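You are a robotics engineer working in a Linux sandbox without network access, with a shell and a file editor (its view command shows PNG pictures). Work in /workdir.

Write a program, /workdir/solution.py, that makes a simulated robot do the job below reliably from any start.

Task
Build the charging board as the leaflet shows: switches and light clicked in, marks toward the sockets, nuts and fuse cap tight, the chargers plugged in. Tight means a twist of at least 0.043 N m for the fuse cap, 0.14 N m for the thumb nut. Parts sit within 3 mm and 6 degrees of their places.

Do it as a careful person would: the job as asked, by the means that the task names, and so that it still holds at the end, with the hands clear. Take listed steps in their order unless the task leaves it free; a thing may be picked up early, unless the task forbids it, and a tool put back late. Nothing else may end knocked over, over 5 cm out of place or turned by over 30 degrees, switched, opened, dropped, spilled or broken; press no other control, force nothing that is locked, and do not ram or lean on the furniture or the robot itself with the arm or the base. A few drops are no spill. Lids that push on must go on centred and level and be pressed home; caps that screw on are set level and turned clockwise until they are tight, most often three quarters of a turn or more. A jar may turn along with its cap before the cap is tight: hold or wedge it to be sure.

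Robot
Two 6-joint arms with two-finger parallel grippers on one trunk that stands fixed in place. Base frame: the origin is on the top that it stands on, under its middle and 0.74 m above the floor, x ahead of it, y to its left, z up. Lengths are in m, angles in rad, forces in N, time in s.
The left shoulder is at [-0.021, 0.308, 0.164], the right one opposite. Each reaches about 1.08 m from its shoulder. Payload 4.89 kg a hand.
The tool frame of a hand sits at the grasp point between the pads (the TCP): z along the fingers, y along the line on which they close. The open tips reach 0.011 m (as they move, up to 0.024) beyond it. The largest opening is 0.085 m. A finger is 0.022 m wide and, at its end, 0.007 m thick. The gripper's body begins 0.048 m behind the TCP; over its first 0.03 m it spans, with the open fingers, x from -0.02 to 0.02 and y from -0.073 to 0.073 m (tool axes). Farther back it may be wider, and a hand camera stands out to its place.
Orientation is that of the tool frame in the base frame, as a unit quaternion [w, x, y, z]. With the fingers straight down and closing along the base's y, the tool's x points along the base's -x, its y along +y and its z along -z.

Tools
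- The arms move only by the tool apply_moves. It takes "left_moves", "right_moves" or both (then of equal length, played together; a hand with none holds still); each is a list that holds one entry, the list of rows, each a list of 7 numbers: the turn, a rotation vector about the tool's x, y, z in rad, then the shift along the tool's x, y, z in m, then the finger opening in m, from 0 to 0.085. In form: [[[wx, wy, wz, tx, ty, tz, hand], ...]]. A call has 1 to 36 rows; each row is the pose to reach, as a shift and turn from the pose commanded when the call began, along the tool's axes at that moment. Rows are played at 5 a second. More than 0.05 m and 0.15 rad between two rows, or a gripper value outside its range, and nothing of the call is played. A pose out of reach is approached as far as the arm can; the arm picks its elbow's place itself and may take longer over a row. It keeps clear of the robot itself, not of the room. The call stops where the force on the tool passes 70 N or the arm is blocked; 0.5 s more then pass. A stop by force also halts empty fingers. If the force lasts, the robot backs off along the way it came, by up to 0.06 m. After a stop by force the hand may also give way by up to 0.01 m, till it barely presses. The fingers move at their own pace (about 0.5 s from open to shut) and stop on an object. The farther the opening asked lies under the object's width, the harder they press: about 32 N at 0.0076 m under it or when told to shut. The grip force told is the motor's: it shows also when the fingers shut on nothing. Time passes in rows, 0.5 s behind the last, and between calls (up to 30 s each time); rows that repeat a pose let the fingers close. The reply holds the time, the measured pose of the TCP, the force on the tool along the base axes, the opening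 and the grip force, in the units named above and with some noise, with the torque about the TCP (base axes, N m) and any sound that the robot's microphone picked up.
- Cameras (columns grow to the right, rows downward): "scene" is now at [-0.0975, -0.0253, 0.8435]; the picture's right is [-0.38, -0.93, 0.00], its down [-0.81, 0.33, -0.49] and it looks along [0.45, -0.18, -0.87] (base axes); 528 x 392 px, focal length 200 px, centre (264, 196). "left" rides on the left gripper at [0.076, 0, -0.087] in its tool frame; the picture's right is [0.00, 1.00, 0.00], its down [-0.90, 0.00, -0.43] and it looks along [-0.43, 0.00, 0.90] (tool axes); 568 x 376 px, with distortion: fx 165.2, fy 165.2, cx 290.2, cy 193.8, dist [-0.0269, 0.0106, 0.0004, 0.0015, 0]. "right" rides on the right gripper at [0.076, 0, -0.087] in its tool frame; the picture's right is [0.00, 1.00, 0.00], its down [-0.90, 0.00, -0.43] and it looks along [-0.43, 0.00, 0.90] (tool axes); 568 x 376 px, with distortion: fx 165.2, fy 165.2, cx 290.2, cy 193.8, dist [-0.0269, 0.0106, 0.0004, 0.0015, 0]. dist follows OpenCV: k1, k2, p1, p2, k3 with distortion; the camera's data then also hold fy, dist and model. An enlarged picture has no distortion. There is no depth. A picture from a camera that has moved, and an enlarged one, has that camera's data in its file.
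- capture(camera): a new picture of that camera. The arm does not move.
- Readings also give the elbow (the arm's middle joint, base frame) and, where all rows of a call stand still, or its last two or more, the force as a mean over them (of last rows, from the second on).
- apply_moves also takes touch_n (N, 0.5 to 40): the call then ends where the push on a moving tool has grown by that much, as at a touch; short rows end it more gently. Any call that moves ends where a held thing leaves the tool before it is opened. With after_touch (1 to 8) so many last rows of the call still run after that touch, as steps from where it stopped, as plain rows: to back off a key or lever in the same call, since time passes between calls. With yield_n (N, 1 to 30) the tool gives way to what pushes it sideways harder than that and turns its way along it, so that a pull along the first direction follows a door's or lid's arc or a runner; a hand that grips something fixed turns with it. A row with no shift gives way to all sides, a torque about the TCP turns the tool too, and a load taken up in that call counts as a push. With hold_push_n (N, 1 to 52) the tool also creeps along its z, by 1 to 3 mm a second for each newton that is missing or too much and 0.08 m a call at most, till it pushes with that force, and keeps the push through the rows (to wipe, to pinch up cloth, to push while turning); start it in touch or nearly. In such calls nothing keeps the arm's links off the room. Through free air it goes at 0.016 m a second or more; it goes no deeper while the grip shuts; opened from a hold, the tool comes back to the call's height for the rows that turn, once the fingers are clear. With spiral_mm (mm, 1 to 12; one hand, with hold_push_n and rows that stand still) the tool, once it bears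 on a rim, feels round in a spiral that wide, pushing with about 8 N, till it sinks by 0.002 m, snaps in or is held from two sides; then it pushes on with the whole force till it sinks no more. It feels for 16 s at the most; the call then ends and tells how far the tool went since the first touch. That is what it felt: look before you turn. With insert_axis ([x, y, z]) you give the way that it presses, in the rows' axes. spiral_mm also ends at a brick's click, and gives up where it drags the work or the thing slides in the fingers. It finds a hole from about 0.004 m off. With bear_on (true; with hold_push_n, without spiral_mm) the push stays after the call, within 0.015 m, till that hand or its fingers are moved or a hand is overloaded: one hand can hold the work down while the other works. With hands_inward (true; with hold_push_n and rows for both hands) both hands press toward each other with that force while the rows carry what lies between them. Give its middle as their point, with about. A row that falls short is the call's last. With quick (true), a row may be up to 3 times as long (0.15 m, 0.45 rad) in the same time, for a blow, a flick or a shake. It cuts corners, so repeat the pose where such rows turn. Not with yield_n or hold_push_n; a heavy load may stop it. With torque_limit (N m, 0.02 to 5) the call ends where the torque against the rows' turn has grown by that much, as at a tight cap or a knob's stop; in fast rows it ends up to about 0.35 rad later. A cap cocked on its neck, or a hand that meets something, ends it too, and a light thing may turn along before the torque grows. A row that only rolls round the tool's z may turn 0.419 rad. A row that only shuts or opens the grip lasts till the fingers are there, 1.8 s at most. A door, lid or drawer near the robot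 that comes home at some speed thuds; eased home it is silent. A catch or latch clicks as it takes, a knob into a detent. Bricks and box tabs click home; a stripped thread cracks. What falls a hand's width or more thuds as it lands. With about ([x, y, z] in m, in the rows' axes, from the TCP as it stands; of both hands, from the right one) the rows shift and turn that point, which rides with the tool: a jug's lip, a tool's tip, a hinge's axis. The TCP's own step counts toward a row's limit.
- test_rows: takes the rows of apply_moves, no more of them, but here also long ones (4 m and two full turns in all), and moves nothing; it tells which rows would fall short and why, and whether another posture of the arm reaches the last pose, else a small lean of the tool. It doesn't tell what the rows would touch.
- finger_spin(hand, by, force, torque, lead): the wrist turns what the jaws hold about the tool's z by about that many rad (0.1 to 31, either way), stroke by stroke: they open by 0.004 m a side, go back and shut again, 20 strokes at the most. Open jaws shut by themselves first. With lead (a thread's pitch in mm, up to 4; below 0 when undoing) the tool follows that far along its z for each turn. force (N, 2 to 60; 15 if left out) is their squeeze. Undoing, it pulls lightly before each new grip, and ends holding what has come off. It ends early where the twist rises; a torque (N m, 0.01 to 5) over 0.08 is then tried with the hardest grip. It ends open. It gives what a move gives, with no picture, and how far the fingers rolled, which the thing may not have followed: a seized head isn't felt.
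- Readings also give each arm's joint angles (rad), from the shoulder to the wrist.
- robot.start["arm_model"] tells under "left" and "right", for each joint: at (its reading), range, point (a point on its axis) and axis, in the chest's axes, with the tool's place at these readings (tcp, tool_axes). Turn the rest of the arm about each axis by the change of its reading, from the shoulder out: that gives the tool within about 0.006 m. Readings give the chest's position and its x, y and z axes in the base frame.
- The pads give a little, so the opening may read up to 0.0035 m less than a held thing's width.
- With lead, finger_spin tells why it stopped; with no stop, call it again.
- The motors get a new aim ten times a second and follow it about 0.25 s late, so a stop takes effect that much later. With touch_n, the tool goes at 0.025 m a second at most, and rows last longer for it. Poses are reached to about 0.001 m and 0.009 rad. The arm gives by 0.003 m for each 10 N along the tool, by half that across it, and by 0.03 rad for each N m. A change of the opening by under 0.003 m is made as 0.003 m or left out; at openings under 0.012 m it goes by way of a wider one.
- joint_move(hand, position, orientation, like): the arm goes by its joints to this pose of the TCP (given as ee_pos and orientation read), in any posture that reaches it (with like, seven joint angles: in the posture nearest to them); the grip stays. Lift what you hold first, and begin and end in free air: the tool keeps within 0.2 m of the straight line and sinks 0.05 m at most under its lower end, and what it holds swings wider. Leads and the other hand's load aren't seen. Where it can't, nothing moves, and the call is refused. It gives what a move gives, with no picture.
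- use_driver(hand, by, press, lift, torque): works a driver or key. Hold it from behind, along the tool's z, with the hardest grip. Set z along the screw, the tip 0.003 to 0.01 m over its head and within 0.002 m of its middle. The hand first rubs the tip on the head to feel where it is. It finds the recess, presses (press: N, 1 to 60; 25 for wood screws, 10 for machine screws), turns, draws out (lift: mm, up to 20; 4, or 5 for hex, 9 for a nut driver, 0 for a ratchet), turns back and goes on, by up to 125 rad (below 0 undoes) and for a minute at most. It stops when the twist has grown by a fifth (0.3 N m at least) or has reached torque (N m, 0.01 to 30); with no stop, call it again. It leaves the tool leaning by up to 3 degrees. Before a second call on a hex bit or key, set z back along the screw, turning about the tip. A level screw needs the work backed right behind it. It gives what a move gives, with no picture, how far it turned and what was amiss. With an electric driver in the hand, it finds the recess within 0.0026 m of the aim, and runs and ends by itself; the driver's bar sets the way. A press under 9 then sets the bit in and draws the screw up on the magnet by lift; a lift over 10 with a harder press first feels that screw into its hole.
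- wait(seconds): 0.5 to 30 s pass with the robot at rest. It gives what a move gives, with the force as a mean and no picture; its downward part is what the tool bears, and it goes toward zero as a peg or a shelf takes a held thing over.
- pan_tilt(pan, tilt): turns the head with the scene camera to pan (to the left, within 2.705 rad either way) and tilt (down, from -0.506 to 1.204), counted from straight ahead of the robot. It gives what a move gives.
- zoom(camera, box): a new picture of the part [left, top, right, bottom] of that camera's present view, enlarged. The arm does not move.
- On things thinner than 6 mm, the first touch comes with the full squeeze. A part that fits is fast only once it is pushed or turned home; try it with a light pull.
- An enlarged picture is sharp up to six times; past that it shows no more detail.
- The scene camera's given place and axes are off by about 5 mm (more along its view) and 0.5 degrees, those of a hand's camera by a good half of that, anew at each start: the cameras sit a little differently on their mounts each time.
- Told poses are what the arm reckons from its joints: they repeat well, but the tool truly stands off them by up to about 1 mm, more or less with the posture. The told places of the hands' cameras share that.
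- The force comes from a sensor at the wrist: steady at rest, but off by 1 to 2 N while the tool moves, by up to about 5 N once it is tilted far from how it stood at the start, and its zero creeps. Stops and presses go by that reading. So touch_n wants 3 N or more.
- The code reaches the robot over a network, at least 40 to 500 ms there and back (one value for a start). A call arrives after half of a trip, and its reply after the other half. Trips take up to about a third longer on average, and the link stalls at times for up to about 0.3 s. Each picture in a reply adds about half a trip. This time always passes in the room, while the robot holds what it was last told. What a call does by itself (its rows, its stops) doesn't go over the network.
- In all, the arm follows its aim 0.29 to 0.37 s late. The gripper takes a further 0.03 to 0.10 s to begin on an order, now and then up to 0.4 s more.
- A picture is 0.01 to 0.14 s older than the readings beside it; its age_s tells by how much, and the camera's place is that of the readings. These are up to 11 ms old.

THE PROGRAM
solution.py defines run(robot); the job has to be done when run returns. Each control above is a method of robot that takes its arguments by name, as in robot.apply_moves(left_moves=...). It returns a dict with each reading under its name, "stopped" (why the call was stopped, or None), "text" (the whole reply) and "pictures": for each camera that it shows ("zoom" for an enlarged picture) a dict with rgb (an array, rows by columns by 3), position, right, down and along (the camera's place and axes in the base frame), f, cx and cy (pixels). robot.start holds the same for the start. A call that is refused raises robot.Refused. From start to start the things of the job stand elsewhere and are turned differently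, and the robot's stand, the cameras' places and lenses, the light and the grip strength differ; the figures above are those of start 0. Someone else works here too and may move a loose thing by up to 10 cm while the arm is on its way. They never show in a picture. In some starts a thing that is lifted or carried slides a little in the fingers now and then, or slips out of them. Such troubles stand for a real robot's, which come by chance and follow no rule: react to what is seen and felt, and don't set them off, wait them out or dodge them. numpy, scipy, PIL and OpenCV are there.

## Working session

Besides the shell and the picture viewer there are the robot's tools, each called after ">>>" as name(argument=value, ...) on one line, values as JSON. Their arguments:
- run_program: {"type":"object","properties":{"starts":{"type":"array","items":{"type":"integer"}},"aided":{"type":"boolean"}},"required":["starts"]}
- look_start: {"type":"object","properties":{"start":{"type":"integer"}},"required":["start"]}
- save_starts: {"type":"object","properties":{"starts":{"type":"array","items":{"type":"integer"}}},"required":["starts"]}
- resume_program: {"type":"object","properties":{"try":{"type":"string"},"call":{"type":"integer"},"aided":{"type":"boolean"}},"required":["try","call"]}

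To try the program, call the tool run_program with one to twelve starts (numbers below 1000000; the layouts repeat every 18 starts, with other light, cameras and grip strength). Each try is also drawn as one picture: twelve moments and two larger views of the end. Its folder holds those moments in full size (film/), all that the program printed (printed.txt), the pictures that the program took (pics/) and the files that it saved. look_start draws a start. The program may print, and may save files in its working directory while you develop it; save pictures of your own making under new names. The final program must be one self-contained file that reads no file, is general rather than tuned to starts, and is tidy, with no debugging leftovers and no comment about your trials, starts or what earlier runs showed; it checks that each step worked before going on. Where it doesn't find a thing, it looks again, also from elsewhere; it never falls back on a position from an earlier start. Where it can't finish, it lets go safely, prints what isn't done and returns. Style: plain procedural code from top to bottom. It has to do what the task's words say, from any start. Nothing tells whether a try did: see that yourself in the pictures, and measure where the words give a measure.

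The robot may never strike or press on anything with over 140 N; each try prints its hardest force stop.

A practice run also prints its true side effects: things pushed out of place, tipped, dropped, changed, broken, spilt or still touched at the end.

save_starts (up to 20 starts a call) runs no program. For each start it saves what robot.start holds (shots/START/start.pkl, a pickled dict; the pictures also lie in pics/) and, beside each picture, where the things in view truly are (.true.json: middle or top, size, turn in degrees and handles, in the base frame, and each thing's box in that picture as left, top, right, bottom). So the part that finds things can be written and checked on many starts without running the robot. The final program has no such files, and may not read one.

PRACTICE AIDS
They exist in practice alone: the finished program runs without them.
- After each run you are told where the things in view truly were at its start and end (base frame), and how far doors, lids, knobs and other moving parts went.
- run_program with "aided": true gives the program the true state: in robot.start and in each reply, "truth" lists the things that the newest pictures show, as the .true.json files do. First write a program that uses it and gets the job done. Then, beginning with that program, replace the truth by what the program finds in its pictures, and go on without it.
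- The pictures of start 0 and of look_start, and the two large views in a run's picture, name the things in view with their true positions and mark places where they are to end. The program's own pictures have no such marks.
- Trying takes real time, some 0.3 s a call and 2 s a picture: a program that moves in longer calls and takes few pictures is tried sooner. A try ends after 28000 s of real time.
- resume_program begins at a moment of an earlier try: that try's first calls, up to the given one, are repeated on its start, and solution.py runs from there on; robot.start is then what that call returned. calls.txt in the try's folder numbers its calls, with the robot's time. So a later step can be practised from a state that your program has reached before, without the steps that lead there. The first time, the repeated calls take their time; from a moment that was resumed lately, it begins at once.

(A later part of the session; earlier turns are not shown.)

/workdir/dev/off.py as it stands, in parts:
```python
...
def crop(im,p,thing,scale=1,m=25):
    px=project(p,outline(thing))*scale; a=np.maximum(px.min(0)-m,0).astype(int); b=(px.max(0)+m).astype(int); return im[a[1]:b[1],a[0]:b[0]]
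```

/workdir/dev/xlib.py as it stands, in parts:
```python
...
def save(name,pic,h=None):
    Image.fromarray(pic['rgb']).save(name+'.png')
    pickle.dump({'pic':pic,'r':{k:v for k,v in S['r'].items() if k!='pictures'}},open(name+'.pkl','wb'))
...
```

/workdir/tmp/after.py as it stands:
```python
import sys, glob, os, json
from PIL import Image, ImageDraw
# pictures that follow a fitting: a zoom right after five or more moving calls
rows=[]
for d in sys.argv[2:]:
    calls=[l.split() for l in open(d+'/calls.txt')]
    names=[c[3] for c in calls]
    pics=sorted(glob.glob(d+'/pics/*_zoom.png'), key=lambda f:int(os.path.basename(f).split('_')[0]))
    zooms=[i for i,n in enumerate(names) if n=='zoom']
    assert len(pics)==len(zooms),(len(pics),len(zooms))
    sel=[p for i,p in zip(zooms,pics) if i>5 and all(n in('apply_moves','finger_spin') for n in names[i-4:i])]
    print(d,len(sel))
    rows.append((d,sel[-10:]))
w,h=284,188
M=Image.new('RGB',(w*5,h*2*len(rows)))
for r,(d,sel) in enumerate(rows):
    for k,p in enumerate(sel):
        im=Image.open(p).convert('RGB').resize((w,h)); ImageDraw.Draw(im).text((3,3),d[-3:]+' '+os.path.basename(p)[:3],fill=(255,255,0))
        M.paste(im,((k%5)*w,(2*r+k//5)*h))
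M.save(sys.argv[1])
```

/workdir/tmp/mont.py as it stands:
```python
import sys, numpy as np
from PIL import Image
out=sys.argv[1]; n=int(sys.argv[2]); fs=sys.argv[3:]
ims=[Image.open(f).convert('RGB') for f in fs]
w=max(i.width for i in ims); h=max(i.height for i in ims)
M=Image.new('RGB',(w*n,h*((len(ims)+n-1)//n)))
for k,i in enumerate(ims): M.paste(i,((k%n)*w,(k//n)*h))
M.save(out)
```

View /workdir/tmp/a2.png

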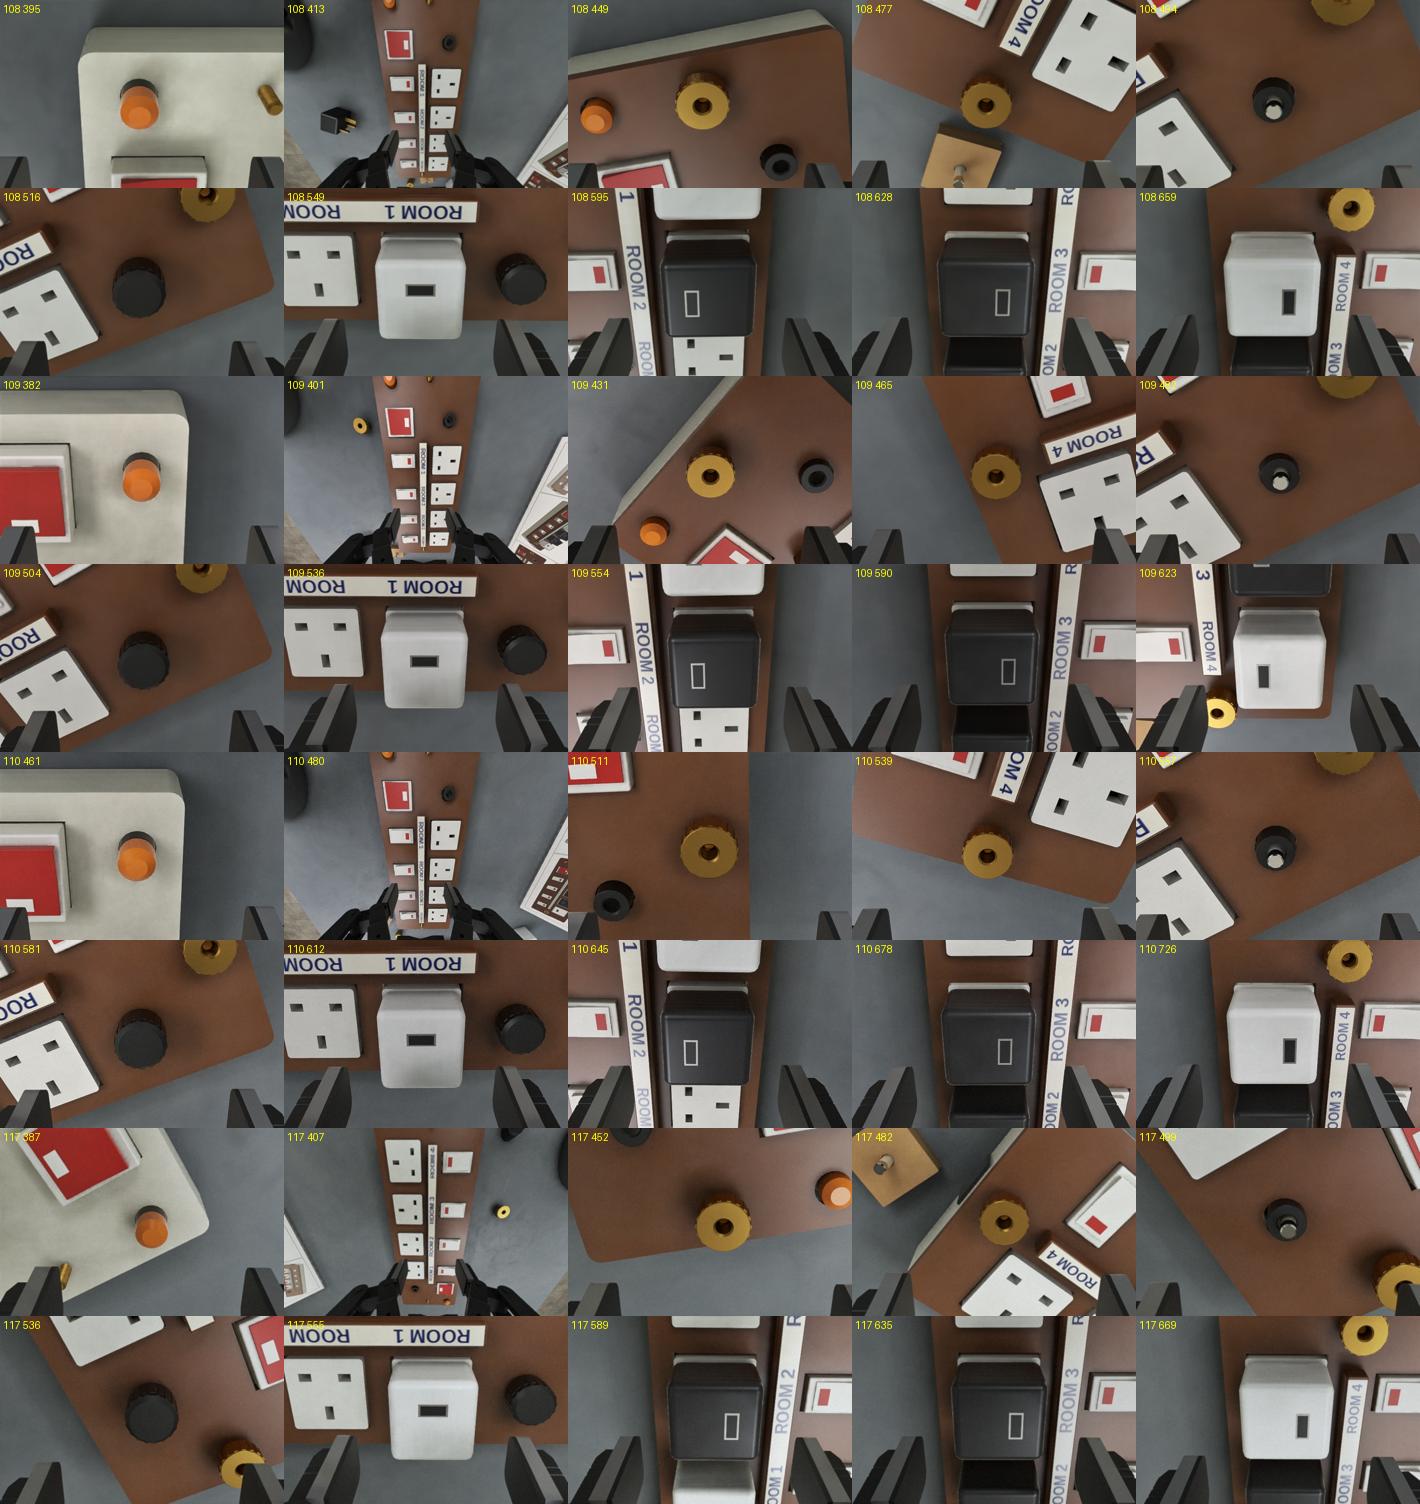

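View /workdir/runs/031_start108/film.png

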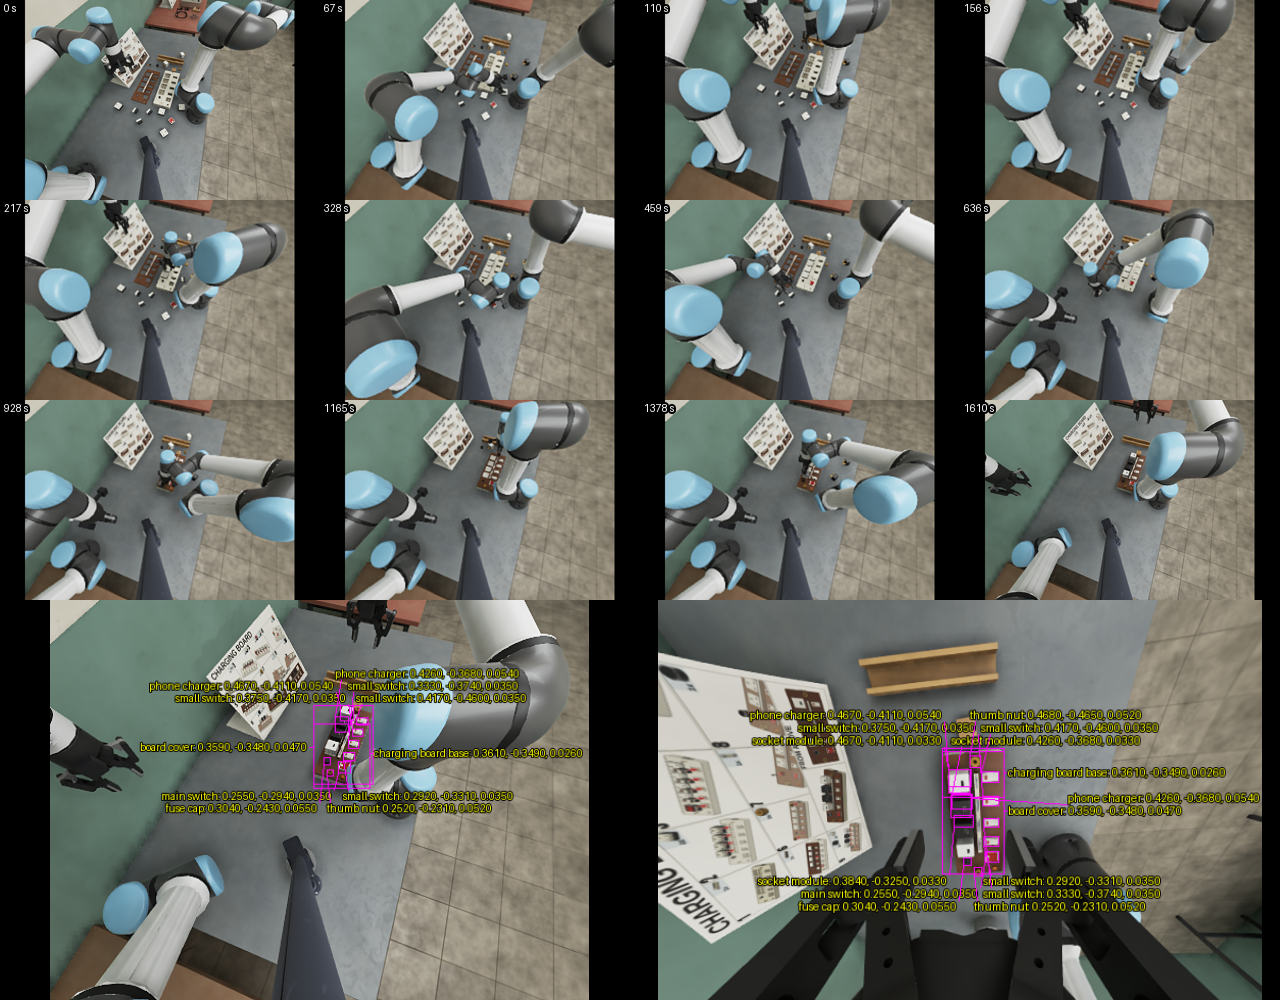

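View /workdir/runs/031_start109/film.png

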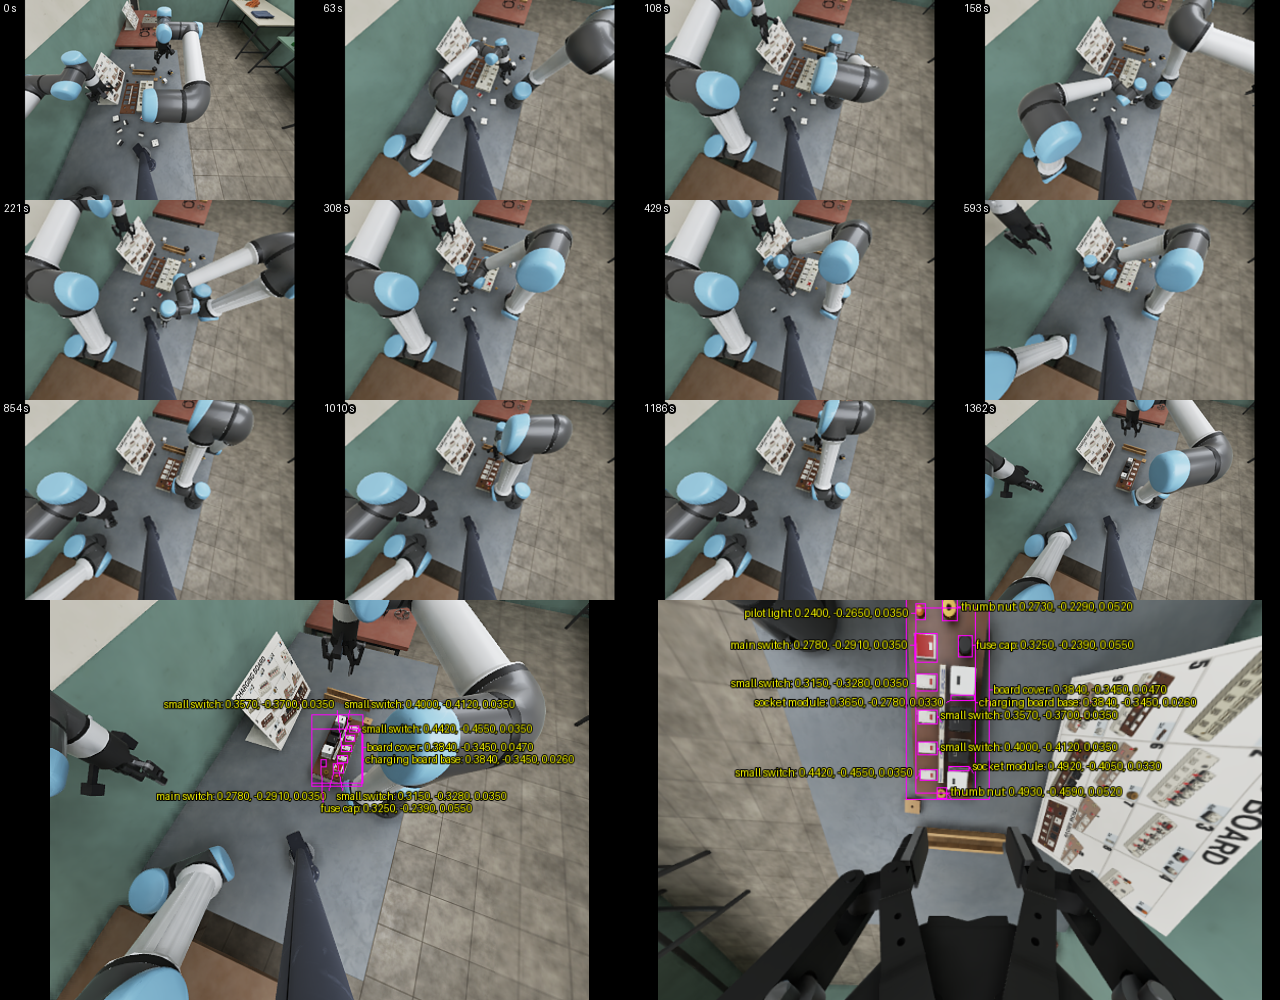

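View /workdir/runs/031_start110/film.png

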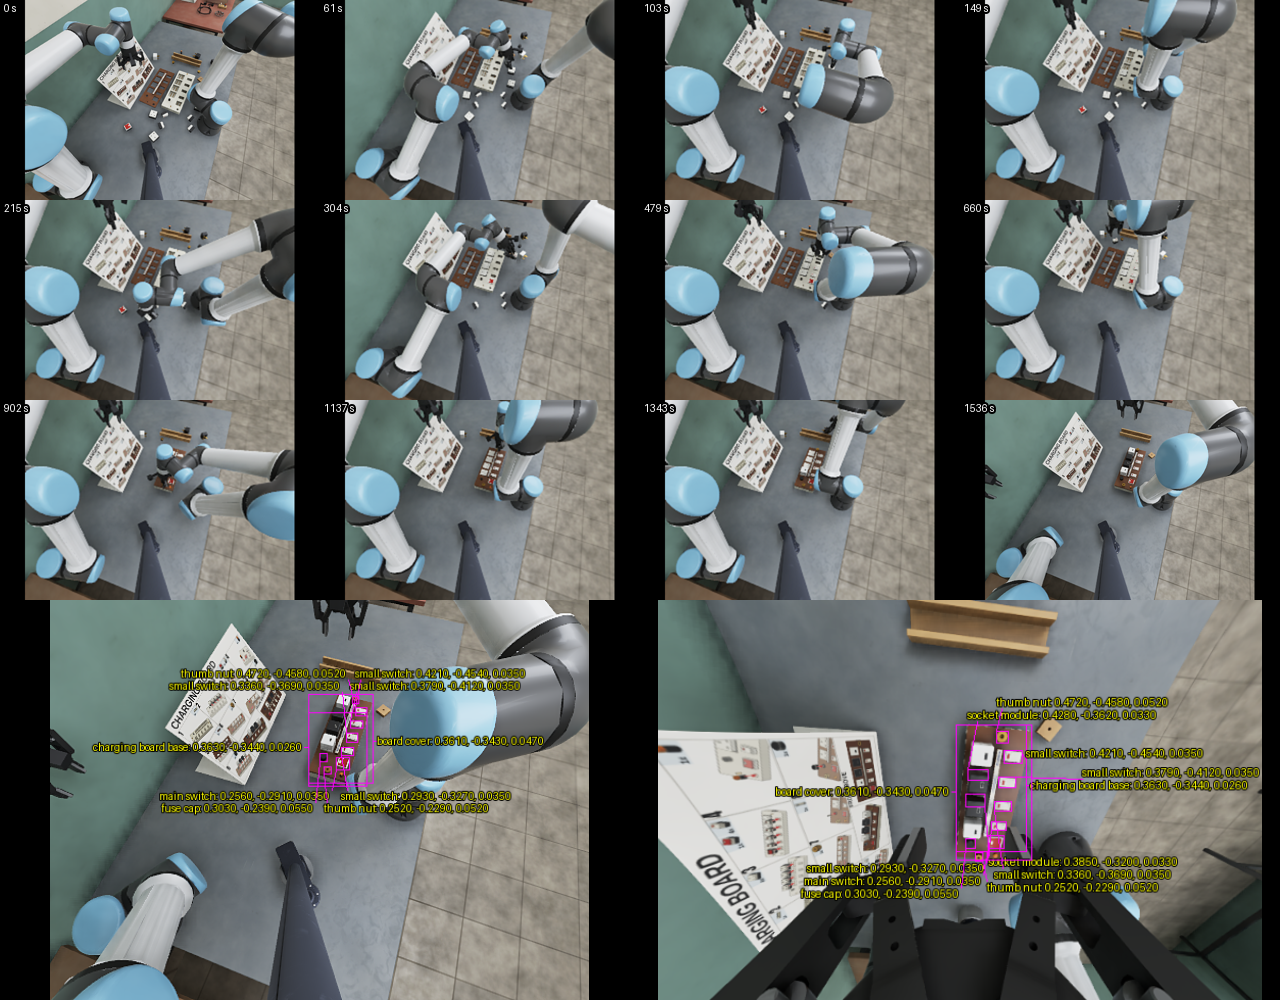

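View /workdir/runs/031_start117/film.png

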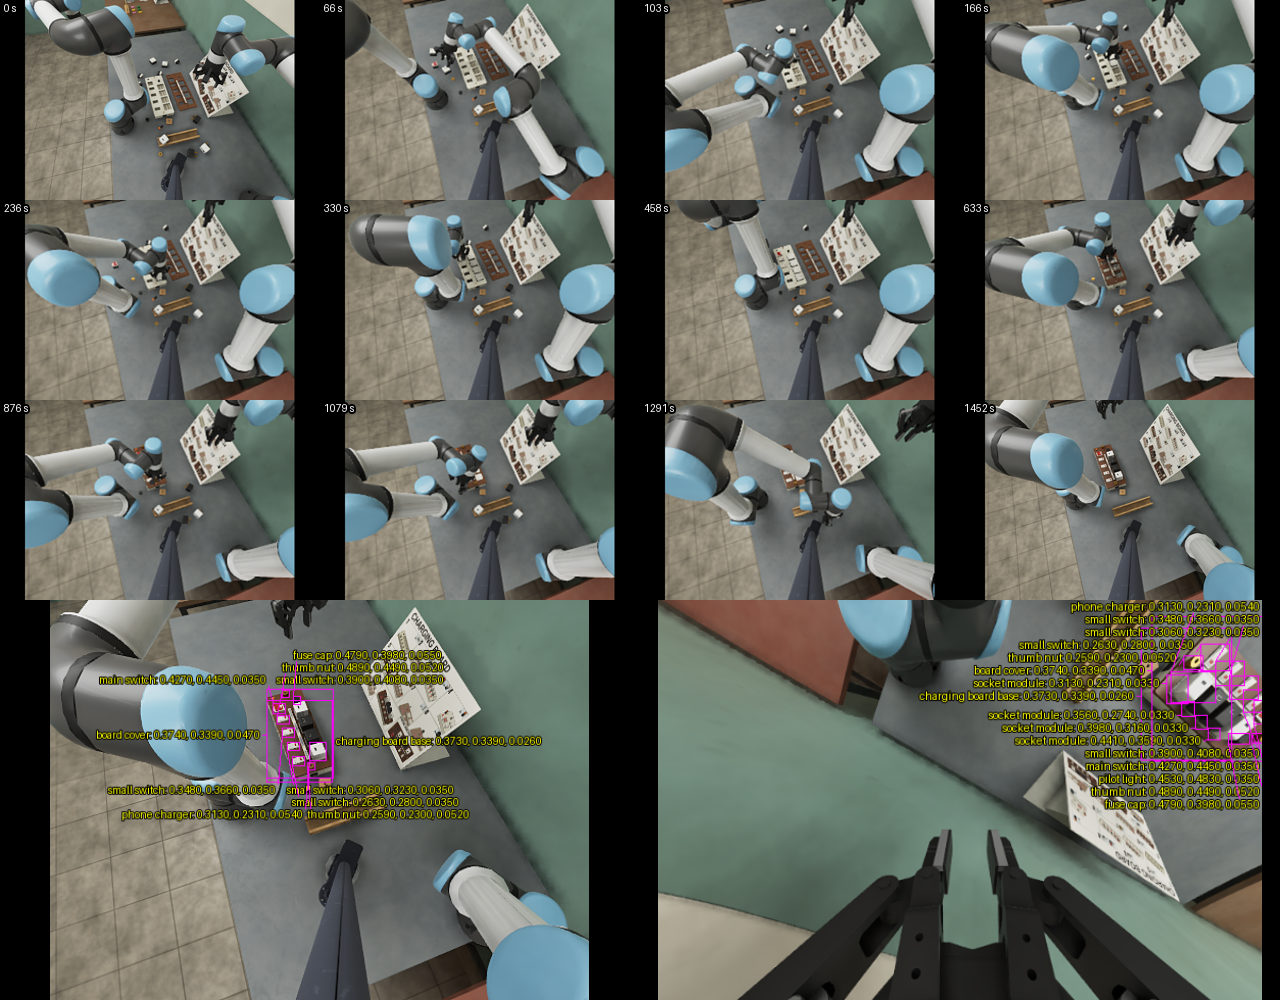

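```bash
cd /workdir; python tmp/mont.py tmp/m.png 2 runs/031_start108/pics/449_zoom.png runs/031_start108/pics/494_zoom.png runs/031_start110/pics/511_zoom.png runs/031_start110/pics/557_zoom.png runs/031_start109/pics/431_zoom.png runs/031_start109/pics/482_zoom.png; cat dev/off.py; ls runs/028_start66 runs/026_start56 | head -30; cat runs/031_start108/pics/494_zoom.json; ls runs/028_start66/pics | tail -n 4
```

```text
# offline helpers: exec the sources
import glob,pickle,sys,time,json,types,os
for _f in sorted(glob.glob('/workdir/src/*.py')): exec(compile(open(_f).read(),_f,'exec'))
np.set_printoptions(precision=4, suppress=True, linewidth=170)
def start(i):
    r=types.SimpleNamespace(start=pickle.load(open(f'/workdir/shots/{i}/start.pkl','rb'))); begin(r); return r
def sv(f,im): cv2.imwrite(f,np.clip(im,0,255).astype(np.uint8)[...,::-1])
def tiles(ims,n):
    H=max(i.shape[0] for i in ims); W=max(i.shape[1] for i in ims)
    ims=[np.pad(np.clip(i,0,255).astype(np.uint8),((0,H-i.shape[0]),(0,W-i.shape[1]),(0,0))) for i in ims]
    ims=ims+[0*ims[0]]*(-len(ims)%n)
    return np.vstack([np.hstack(ims[i:i+n]) for i in range(0,len(ims),n)])
def restore(f):
    d=pickle.load(open(f,'rb')); state.clear(); state.update(d['state']); state.setdefault('astray',set())
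    for k,v in d.items():
        if isinstance(v,dict) and 'rgb' in v:
            v['rgb']=cv2.imdecode(v['rgb'],-1); v['robot']=cv2.imdecode(v['robot'],-1).astype(np.float32)/5000
            v['root']=cv2.GaussianBlur(np.sqrt(v['rgb'].astype(np.float32)),(0,0),0.9); v.pop('tones',None); v.pop('grain',None)
    return d
def draw(p,things=None,scale=1,label=True):
    im=cv2.resize(np.clip(p['rgb'],0,255).astype(np.uint8),None,fx=scale,fy=scale,interpolation=cv2.INTER_CUBIC)
    for t in (state['things'] if things is None else things):
        P,Tn,st=visible_edges(p,t,state["things"],most=1500)
        if not len(P): continue
        for (u,v),s in zip(project(p,carry(t['T'],P)),st):
            cv2.circle(im,(int(round((u+.5)*scale-.5)),int(round((v+.5)*scale-.5))),0,(0,255,0) if np.linalg.norm(s)>1.5 else (255,0,255),-1)
        if label:
            u,v=project(p,middle_of(t))*scale
            cv2.putText(im,t['kind'][:7],(int(u)-15,int(v)+int(32*scale)),0,0.4,(255,255,0))
    return im
NAMES={'charging board base':'base','socket module':'socket','board cover':'cover','phone charger':'charger'}
def true_things(i):
    seen={}
    for f in glob.glob(f'/workdir/shots/{i%18}/pics/*.true.json'):
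        for t in json.load(open(f))['things']: seen[(t['name'],tuple(t['centre']))]=t
    return list(seen.values())
def draw_support(p,thing,scale=1):
    im=cv2.resize(np.clip(p['rgb'],0,255).astype(np.uint8),None,fx=scale,fy=scale,interpolation=cv2.INTER_CUBIC)
    edges=visible_edges(p,thing,all_but(thing)); clear=np.linalg.norm(edges[2],axis=1)>2.5
    if not len(clear): return im
    sc=p["f"]/np.linalg.norm(thing["T"][:3,3]-view(p)[:3,3]); allowed=max(1.0,max(0.5*MM,0.007*MODELS[thing["kind"]]["radius"])*sc)
    _,o,s=find_edges(p,thing['T'],edges,np.ceil(2*allowed))
    for (u,v),c,a,b in zip(project(p,carry(thing['T'],edges[0])),clear,o,s):
        col=(120,120,255) if not c else (0,255,0) if abs(a)<allowed and b>0.2 else (255,255,0) if b>0.2 else (255,0,0)
        cv2.circle(im,(int(round((u+.5)*scale-.5)),int(round((v+.5)*scale-.5))),1,col,-1)
    return im
def crop(im,p,thing,scale=1,m=25):
    px=project(p,outline(thing))*scale; a=np.maximum(px.min(0)-m,0).astype(int); b=(px.max(0)+m).astype(int); return im[a[1]:b[1],a[0]:b[0]]
runs/026_start56:
0011_survey.jpg
0011_survey.pkl
0023_adjust.jpg
0023_bundle.pkl
0026_inspect.jpg
0026_inspect.pkl
0029_inspect.jpg
0029_inspect.pkl
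0033_took.jpg
0033_took.pkl
0036_sight.jpg
0036_sight.pkl
0042_inspect.jpg
0042_inspect.pkl
0046_took.jpg
0046_took.pkl
0049_sight.jpg
0049_sight.pkl
0051_sight.jpg
0051_sight.pkl
0057_done.jpg
0057_done.pkl
0060_inspect.jpg
0060_inspect.pkl
0064_took.jpg
0064_took.pkl
0067_sight.jpg
0067_sight.pkl
0073_inspect.jpg
{"position": [0.2287, -0.262, 0.2164], "right": [-0.2468, 0.969, -0.0025], "down": [0.8773, 0.2245, 0.4243], "along": [0.4117, 0.1025, -0.9056], "f": 907.7, "cx": 282.8, "cy": 209.1, "age_s": 0.047}783_zoom.json
783_zoom.png
791_zoom.json
791_zoom.png
```

View /workdir/tmp/m.png

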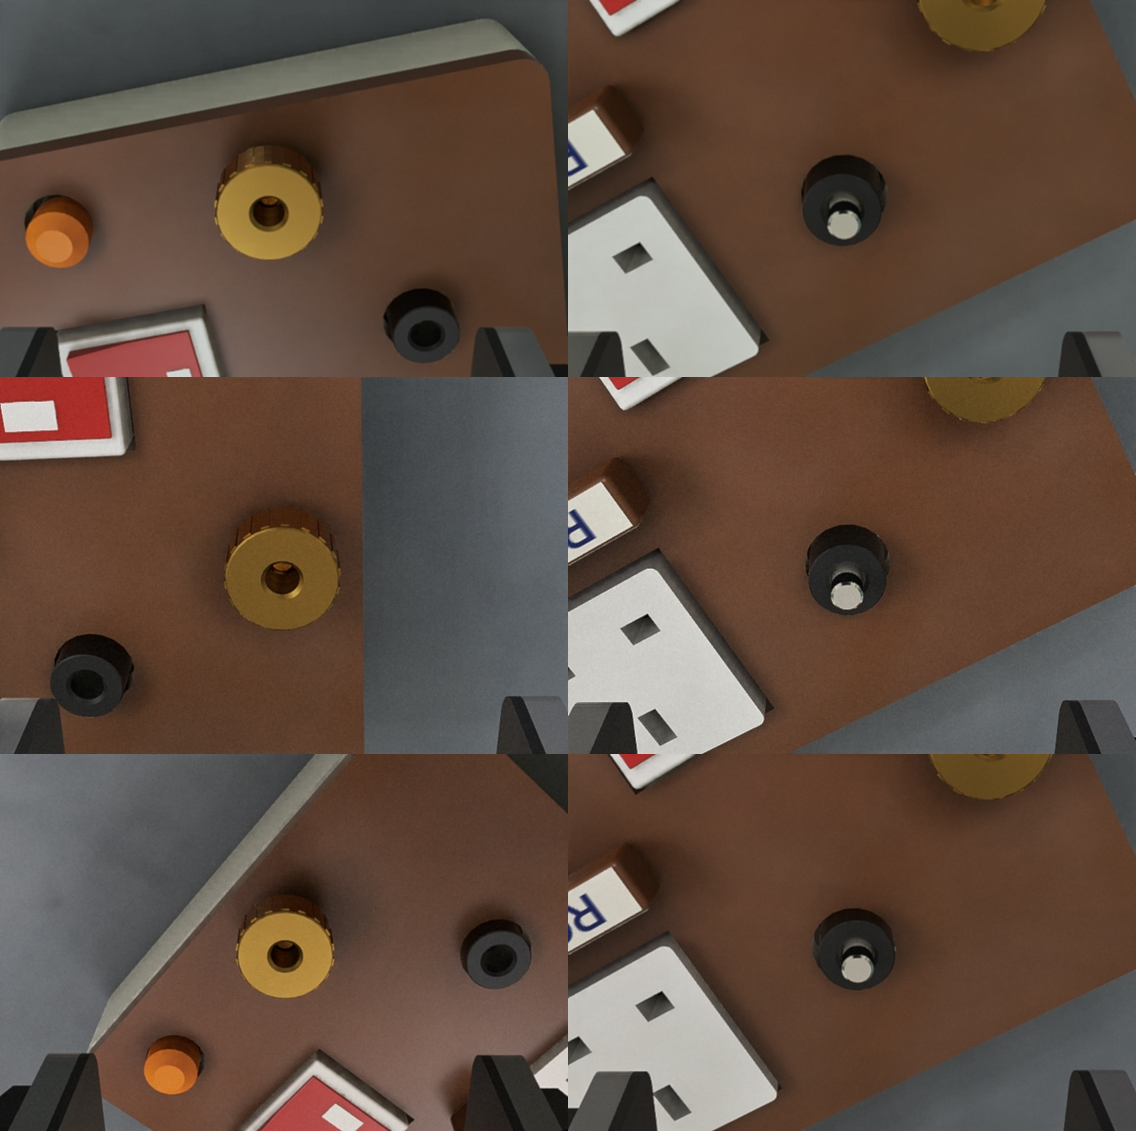

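>>> run_program(starts=[111,112,113,114,115,116])

```text
start 111: the program ran to its end; ended at 1451 s after 593 calls; force stops 0; side effects: none; picture: runs/032_start111/film.png
truly, at the start (base frame, m): charging board base middle [0.372, -0.353, 0.026], turned -43.0 degrees; socket module middle [0.157, -0.345, 0.015], turned -100.0 degrees; socket module middle [0.236, 0.064, 0.015], turned 53.0 degrees; socket module middle [0.095, -0.289, 0.015], turned -18.0 degrees; socket module middle [0.265, 0.149, 0.015], turned -59.0 degrees; board cover middle [0.482, -0.225, 0.011], turned -45.0 degrees; fuse middle [0.56, -0.487, 0.017], turned -52.0 degrees; small switch middle [0.187, -0.194, 0.011], turned -116.0 degrees; small switch middle [0.339, -0.032, 0.011], turned -8.0 degrees; small switch middle [0.309, -0.081, 0.011], turned 73.0 degrees; small switch middle [0.083, -0.193, 0.011], turned -40.0 degrees; main switch middle [0.102, -0.009, 0.017], turned -169.0 degrees; pilot light middle [0.606, -0.403, 0.007], turned 32.0 degrees; thumb nut middle [0.635, -0.451, 0.009], turned -173.0 degrees; thumb nut middle [0.692, -0.38, 0.009], turned 159.0 degrees; fuse cap middle [0.248, -0.405, 0.01], turned 128.0 degrees
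truly, at the end (base frame, m): charging board base middle [0.372, -0.354, 0.026], turned -43.0 degrees; socket module middle [0.438, -0.37, 0.033], turned -43.0 degrees; socket module middle [0.35, -0.288, 0.033], turned -43.0 degrees; socket module middle [0.482, -0.411, 0.033], turned -43.0 degrees; board cover middle [0.37, -0.353, 0.047], turned -43.0 degrees; fuse middle [0.309, -0.251, 0.045], turned -55.0 degrees; small switch middle [0.302, -0.34, 0.035], turned -43.0 degrees; small switch middle [0.39, -0.421, 0.035], turned -43.0 degrees; small switch middle [0.346, -0.38, 0.035], turned -43.0 degrees; small switch middle [0.434, -0.462, 0.035], turned -43.0 degrees; main switch middle [0.264, -0.304, 0.035], turned -43.0 degrees; pilot light middle [0.225, -0.28, 0.035], turned 163.0 degrees; thumb nut middle [0.257, -0.242, 0.052], turned -137.0 degrees; thumb nut middle [0.485, -0.464, 0.052], turned 108.0 degrees; fuse cap middle [0.309, -0.251, 0.055], turned 161.0 degrees; phone charger middle [0.35, -0.288, 0.054], turned -43.0 degrees
socket at (-60, 33) mm
socket at (0, 33) mm
socket at (60, 33) mm
socket at (120, 33) mm
main switch at (-112, -37) mm
small switch at (-60, -37) mm
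small switch at (0, -37) mm
small switch at (60, -37) mm
small switch at (120, -37) mm
pilot light at (-157, -45) mm
cover at (0, 0) mm
thumb nut at (-159, 4) mm
thumb nut at (159, -4) mm
fuse at (-115, 33) mm
fuse cap at (-115, 33) mm
white charger at (-60, 33) mm
black charger at (0, 33) mm
black charger at (60, 33) mm
white charger at (120, 33) mm
the board is built

start 112: the program ran to its end; ended at 1509 s after 596 calls; force stops 0; side effects: none; picture: runs/032_start112/film.png
truly, at the start (base frame, m): charging board base middle [0.364, -0.346, 0.026], turned -47.0 degrees; socket module middle [0.118, -0.118, 0.015], turned 117.0 degrees; socket module middle [-0.006, -0.287, 0.015], turned -67.0 degrees; socket module middle [0.23, -0.109, 0.015], turned -41.0 degrees; socket module middle [0.164, -0.181, 0.015], turned -136.0 degrees; board cover middle [0.509, -0.201, 0.011], turned -44.0 degrees; small switch middle [0.357, -0.05, 0.011], turned 54.0 degrees; small switch middle [0.16, -0.031, 0.011], turned -2.0 degrees; small switch middle [0.101, -0.252, 0.011], turned -75.0 degrees; small switch middle [0.068, -0.061, 0.011], turned 142.0 degrees; main switch middle [0.302, 0.058, 0.017], turned 98.0 degrees; pilot light middle [0.682, -0.405, 0.007], turned -104.0 degrees; thumb nut middle [0.489, -0.56, 0.009], turned 64.0 degrees; thumb nut middle [0.537, -0.711, 0.009], turned 55.0 degrees; fuse cap middle [0.272, -0.479, 0.01], turned -135.0 degrees; phone charger middle [0.586, -0.448, 0.021], turned -26.0 degrees
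truly, at the end (base frame, m): charging board base middle [0.362, -0.346, 0.026], turned -46.0 degrees; socket module middle [0.386, -0.322, 0.033], turned -46.0 degrees; socket module middle [0.427, -0.366, 0.033], turned -46.0 degrees; socket module middle [0.468, -0.409, 0.033], turned -46.0 degrees; socket module middle [0.344, -0.279, 0.033], turned -46.0 degrees; board cover middle [0.361, -0.345, 0.047], turned -46.0 degrees; small switch middle [0.334, -0.371, 0.035], turned -46.0 degrees; small switch middle [0.376, -0.414, 0.035], turned -46.0 degrees; small switch middle [0.293, -0.327, 0.035], turned -46.0 degrees; small switch middle [0.417, -0.458, 0.035], turned -46.0 degrees; main switch middle [0.257, -0.289, 0.035], turned -47.0 degrees; pilot light middle [0.22, -0.262, 0.035], turned -124.0 degrees; thumb nut middle [0.254, -0.227, 0.052], turned 100.0 degrees; thumb nut middle [0.468, -0.463, 0.052], turned 34.0 degrees; fuse cap middle [0.306, -0.239, 0.055], turned -69.0 degrees; phone charger middle [0.344, -0.279, 0.054], turned -46.0 degrees
socket at (-60, 33) mm
socket at (0, 33) mm
  trouble: the fingers missed the socket
socket at (60, 33) mm
socket at (120, 33) mm
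  trouble: the socket is not where it was seen
main switch at (-112, -37) mm
small switch at (-60, -37) mm
small switch at (0, -37) mm
small switch at (60, -37) mm
small switch at (120, -37) mm
pilot light at (-157, -45) mm
cover at (0, 0) mm
thumb nut at (-159, 4) mm
thumb nut at (159, -4) mm
fuse at (-115, 33) mm
fuse cap at (-115, 33) mm
white charger at (-60, 33) mm
black charger at (0, 33) mm
black charger at (60, 33) mm
white charger at (120, 33) mm
the board is built

start 113: the program ran to its end; ended at 1450 s after 556 calls; force stops 0; side effects: none; picture: runs/032_start113/film.png
truly, at the start (base frame, m): charging board base middle [0.365, -0.344, 0.026], turned -45.0 degrees; socket module middle [0.349, 0.006, 0.015], turned -136.0 degrees; socket module middle [0.122, -0.135, 0.015], turned 121.0 degrees; socket module middle [0.092, -0.255, 0.015], turned 175.0 degrees; socket module middle [0.204, -0.427, 0.015], turned -24.0 degrees; board cover middle [0.5, -0.19, 0.011], turned -44.0 degrees; small switch middle [0.304, -0.054, 0.011], turned 57.0 degrees; small switch middle [0.167, -0.184, 0.011], turned 160.0 degrees; small switch middle [0.197, 0.084, 0.011], turned -13.0 degrees; small switch middle [0.108, -0.033, 0.011], turned 44.0 degrees; main switch middle [0.254, -0.139, 0.017], turned 64.0 degrees; pilot light middle [0.619, -0.366, 0.007], turned -169.0 degrees; thumb nut middle [0.71, -0.387, 0.009], turned 175.0 degrees; thumb nut middle [0.307, -0.449, 0.009], turned -153.0 degrees; fuse cap middle [0.595, -0.476, 0.01], turned 164.0 degrees; phone charger middle [0.795, -0.383, 0.021], turned 158.0 degrees
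truly, at the end (base frame, m): charging board base middle [0.364, -0.345, 0.026], turned -45.0 degrees; socket module middle [0.472, -0.405, 0.033], turned -45.0 degrees; socket module middle [0.43, -0.363, 0.033], turned -45.0 degrees; socket module middle [0.387, -0.321, 0.033], turned -45.0 degrees; socket module middle [0.345, -0.278, 0.033], turned -45.0 degrees; board cover middle [0.364, -0.344, 0.047], turned -45.0 degrees; small switch middle [0.337, -0.37, 0.035], turned -45.0 degrees; small switch middle [0.295, -0.328, 0.035], turned -45.0 degrees; small switch middle [0.422, -0.455, 0.035], turned -45.0 degrees; small switch middle [0.38, -0.412, 0.035], turned -45.0 degrees; main switch middle [0.258, -0.291, 0.035], turned -45.0 degrees; pilot light middle [0.22, -0.265, 0.035], turned -90.0 degrees; thumb nut middle [0.473, -0.459, 0.052], turned 132.0 degrees; thumb nut middle [0.253, -0.229, 0.052], turned -115.0 degrees; fuse cap middle [0.305, -0.239, 0.055], turned -161.0 degrees; phone charger middle [0.472, -0.405, 0.054], turned -45.0 degrees
socket at (-60, 33) mm
socket at (0, 33) mm
socket at (60, 33) mm
socket at (120, 33) mm
main switch at (-112, -37) mm
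small switch at (-60, -37) mm
small switch at (0, -37) mm
small switch at (60, -37) mm
small switch at (120, -37) mm
pilot light at (-157, -45) mm
cover at (0, 0) mm
thumb nut at (-159, 4) mm
thumb nut at (159, -4) mm
fuse at (-115, 33) mm
fuse cap at (-115, 33) mm
white charger at (-60, 33) mm
black charger at (0, 33) mm
black charger at (60, 33) mm
white charger at (120, 33) mm
the board is built

start 114: the program ran to its end; ended at 1406 s after 606 calls; force stops 0; side effects: none; picture: runs/032_start114/film.png
truly, at the start (base frame, m): charging board base middle [0.367, -0.346, 0.026], turned -44.0 degrees; socket module middle [0.02, -0.155, 0.015], turned 127.0 degrees; socket module middle [0.135, 0.122, 0.015], turned 18.0 degrees; socket module middle [0.112, -0.234, 0.015], turned 140.0 degrees; socket module middle [0.14, -0.101, 0.015], turned 88.0 degrees; board cover middle [0.492, -0.238, 0.011], turned -47.0 degrees; small switch middle [0.398, -0.029, 0.011], turned 161.0 degrees; small switch middle [0.26, -0.026, 0.011], turned -94.0 degrees; small switch middle [0.21, -0.458, 0.011], turned 179.0 degrees; small switch middle [0.198, -0.193, 0.011], turned -61.0 degrees; main switch middle [0.153, 0.02, 0.017], turned 177.0 degrees; pilot light middle [0.481, -0.594, 0.007], turned -174.0 degrees; thumb nut middle [0.806, -0.405, 0.009], turned -175.0 degrees; thumb nut middle [0.698, -0.594, 0.009], turned -121.0 degrees; fuse cap middle [0.634, -0.658, 0.01], turned 167.0 degrees; phone charger middle [0.854, -0.456, 0.021], turned -22.0 degrees
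truly, at the end (base frame, m): charging board base middle [0.362, -0.344, 0.026], turned -44.0 degrees; socket module middle [0.429, -0.361, 0.033], turned -44.0 degrees; socket module middle [0.472, -0.402, 0.033], turned -44.0 degrees; socket module middle [0.342, -0.278, 0.033], turned -44.0 degrees; socket module middle [0.385, -0.32, 0.033], turned -44.0 degrees; board cover middle [0.361, -0.343, 0.047], turned -44.0 degrees; small switch middle [0.38, -0.412, 0.035], turned -43.0 degrees; small switch middle [0.423, -0.453, 0.035], turned -43.0 degrees; small switch middle [0.293, -0.329, 0.035], turned -44.0 degrees; small switch middle [0.336, -0.37, 0.035], turned -44.0 degrees; main switch middle [0.255, -0.293, 0.035], turned -43.0 degrees; pilot light middle [0.217, -0.268, 0.035], turned -133.0 degrees; thumb nut middle [0.474, -0.456, 0.052], turned 165.0 degrees; thumb nut middle [0.25, -0.231, 0.052], turned -82.0 degrees; fuse cap middle [0.301, -0.24, 0.055], turned -159.0 degrees; phone charger middle [0.472, -0.403, 0.054], turned -44.0 degrees
socket at (-60, 33) mm
socket at (0, 33) mm
socket at (60, 33) mm
socket at (120, 33) mm
  trouble: the right arm did not arrive: stopped in row 7 (right hand): the held thing left the tool; the commanded pose is now the measured one
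main switch at (-112, -37) mm
small switch at (-60, -37) mm
small switch at (0, -37) mm
small switch at (60, -37) mm
small switch at (120, -37) mm
pilot light at (-157, -45) mm
cover at (0, 0) mm
thumb nut at (-159, 4) mm
thumb nut at (159, -4) mm
fuse at (-115, 33) mm
fuse cap at (-115, 33) mm
white charger at (-60, 33) mm
black charger at (0, 33) mm
black charger at (60, 33) mm
white charger at (120, 33) mm
the board is built

start 115: the program ran to its end; ended at 1405 s after 576 calls; force stops 0; side effects: none; picture: runs/032_start115/film.png
truly, at the start (base frame, m): charging board base middle [0.322, -0.507, 0.026], turned 62.0 degrees; socket module middle [0.222, -0.369, 0.015], turned -113.0 degrees; socket module middle [0.073, -0.083, 0.015], turned -91.0 degrees; socket module middle [0.153, -0.25, 0.015], turned -26.0 degrees; socket module middle [0.245, -0.018, 0.015], turned 50.0 degrees; board cover middle [0.486, -0.175, 0.011], turned -45.0 degrees; fuse middle [0.604, -0.458, 0.017], turned -38.0 degrees; small switch middle [0.437, -0.278, 0.011], turned -30.0 degrees; small switch middle [0.182, -0.077, 0.011], turned -76.0 degrees; small switch middle [0.341, -0.206, 0.011], turned -178.0 degrees; small switch middle [0.232, 0.057, 0.011], turned 169.0 degrees; main switch middle [0.26, -0.259, 0.017], turned -6.0 degrees; pilot light middle [0.518, -0.559, 0.007], turned -87.0 degrees; thumb nut middle [0.477, -0.628, 0.009], turned -131.0 degrees; thumb nut middle [0.794, -0.461, 0.009], turned 38.0 degrees; fuse cap middle [0.735, -0.285, 0.01], turned -159.0 degrees
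truly, at the end (base frame, m): charging board base middle [0.32, -0.507, 0.026], turned 62.0 degrees; socket module middle [0.263, -0.545, 0.033], turned 62.0 degrees; socket module middle [0.319, -0.439, 0.033], turned 62.0 degrees; socket module middle [0.291, -0.492, 0.033], turned 62.0 degrees; socket module middle [0.348, -0.386, 0.033], turned 62.0 degrees; board cover middle [0.32, -0.508, 0.047], turned 62.0 degrees; fuse middle [0.237, -0.593, 0.045], turned -40.0 degrees; small switch middle [0.324, -0.578, 0.035], turned 61.0 degrees; small switch middle [0.381, -0.472, 0.035], turned 62.0 degrees; small switch middle [0.352, -0.525, 0.035], turned 62.0 degrees; small switch middle [0.409, -0.419, 0.035], turned 62.0 degrees; main switch middle [0.299, -0.624, 0.035], turned 62.0 degrees; pilot light middle [0.285, -0.667, 0.035], turned -49.0 degrees; thumb nut middle [0.241, -0.646, 0.052], turned 145.0 degrees; thumb nut middle [0.399, -0.369, 0.052], turned 18.0 degrees; fuse cap middle [0.236, -0.593, 0.055], turned 142.0 degrees
socket at (-60, 33) mm
socket at (0, 33) mm
socket at (60, 33) mm
socket at (120, 33) mm
main switch at (-112, -37) mm
small switch at (-60, -37) mm
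small switch at (0, -37) mm
small switch at (60, -37) mm
small switch at (120, -37) mm
pilot light at (-157, -45) mm
cover at (0, 0) mm
thumb nut at (-159, 4) mm
thumb nut at (159, -4) mm
fuse at (-115, 33) mm
fuse cap at (-115, 33) mm
white charger at (-60, 33) mm
black charger at (0, 33) mm
black charger at (60, 33) mm
white charger at (120, 33) mm
the board is built

start 116: the program ran to its end; ended at 1549 s after 634 calls; force stops 0; side effects: none; picture: runs/032_start116/film.png
truly, at the start (base frame, m): charging board base middle [0.311, -0.278, 0.026], turned -47.0 degrees; socket module middle [0.115, 0.034, 0.015], turned 56.0 degrees; socket module middle [-0.085, -0.238, 0.015], turned 91.0 degrees; socket module middle [0.108, -0.151, 0.015], turned 3.0 degrees; socket module middle [0.274, 0.102, 0.015], turned 32.0 degrees; board cover middle [0.425, -0.151, 0.011], turned -42.0 degrees; fuse middle [0.434, -0.471, 0.017], turned -13.0 degrees; small switch middle [0.131, -0.069, 0.011], turned -83.0 degrees; small switch middle [0.203, -0.017, 0.011], turned 25.0 degrees; small switch middle [0.007, 0.118, 0.011], turned -14.0 degrees; small switch middle [0.098, -0.267, 0.011], turned -105.0 degrees; main switch middle [0.03, -0.107, 0.017], turned -20.0 degrees; pilot light middle [0.741, -0.36, 0.007], turned 178.0 degrees; thumb nut middle [0.37, -0.561, 0.009], turned 114.0 degrees; thumb nut middle [0.39, -0.634, 0.009], turned 120.0 degrees; fuse cap middle [0.709, -0.433, 0.01], turned 110.0 degrees
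truly, at the end (base frame, m): charging board base middle [0.309, -0.279, 0.026], turned -47.0 degrees; socket module middle [0.415, -0.343, 0.033], turned -47.0 degrees; socket module middle [0.292, -0.212, 0.033], turned -47.0 degrees; socket module middle [0.374, -0.299, 0.033], turned -47.0 degrees; board cover middle [0.308, -0.278, 0.047], turned -47.0 degrees; fuse middle [0.253, -0.172, 0.045], turned 49.0 degrees; small switch middle [0.282, -0.304, 0.035], turned -47.0 degrees; small switch middle [0.323, -0.347, 0.035], turned -47.0 degrees; small switch middle [0.364, -0.391, 0.035], turned -47.0 degrees; small switch middle [0.24, -0.26, 0.035], turned -47.0 degrees; main switch middle [0.205, -0.222, 0.035], turned -46.0 degrees; pilot light middle [0.168, -0.195, 0.035], turned -123.0 degrees; thumb nut middle [0.202, -0.16, 0.052], turned -179.0 degrees; thumb nut middle [0.415, -0.397, 0.052], turned -85.0 degrees; fuse cap middle [0.254, -0.172, 0.055], turned 144.0 degrees; phone charger middle [0.292, -0.212, 0.054], turned -47.0 degrees
socket at (-60, 33) mm
socket at (0, 33) mm
socket at (60, 33) mm
socket at (120, 33) mm
main switch at (-112, -37) mm
small switch at (-60, -37) mm
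small switch at (0, -37) mm
small switch at (60, -37) mm
small switch at (120, -37) mm
pilot light at (-157, -45) mm
cover at (0, 0) mm
thumb nut at (-159, 4) mm
thumb nut at (159, -4) mm
  trouble: the right arm did not arrive: stopped in row 6 (right hand): the held thing left the tool; the commanded pose is now the measured one
fuse at (-115, 33) mm
fuse cap at (-115, 33) mm
white charger at (-60, 33) mm
black charger at (0, 33) mm
black charger at (60, 33) mm
white charger at (120, 33) mm
the board is built
```

```bash
cd /workdir; md5sum solution.py tmp/final_029.py runs/032_start116/solution.py runs/029_start100/solution.py; python tmp/after.py tmp/a3.png runs/032_start11[1-3]; python tmp/after.py tmp/a4.png runs/032_start11[4-6]; python - <<'EOF'
from PIL import Image
M=Image.new('RGB',(1280,400*3))
for n,ss in enumerate(((111,112,113),(114,115,116))):
    for k,s in enumerate(ss):
        M.paste(Image.open(f'/workdir/runs/032_start{s}/film.png').convert('RGB').crop((0,600,1280,1000)),(0,400*k))
    M.save(f'/workdir/tmp/ends{n}.png')
EOF
grep -c trouble runs/0{29,30,31,32}_start*/printed.txt | grep -v ':0'
```

```text
fa48160ac6bc63c66aa4e48f028dfc39  solution.py
fa48160ac6bc63c66aa4e48f028dfc39  tmp/final_029.py
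fa48160ac6bc63c66aa4e48f028dfc39  runs/032_start116/solution.py
fa48160ac6bc63c66aa4e48f028dfc39  runs/029_start100/solution.py
runs/032_start111 19
runs/032_start112 19
runs/032_start113 19
runs/032_start114 19
runs/032_start115 21
runs/032_start116 19
runs/029_start100/printed.txt:1
runs/030_start104/printed.txt:1
runs/031_start109/printed.txt:1
runs/031_start117/printed.txt:1
runs/032_start112/printed.txt:2
runs/032_start114/printed.txt:1
runs/032_start116/printed.txt:1
```

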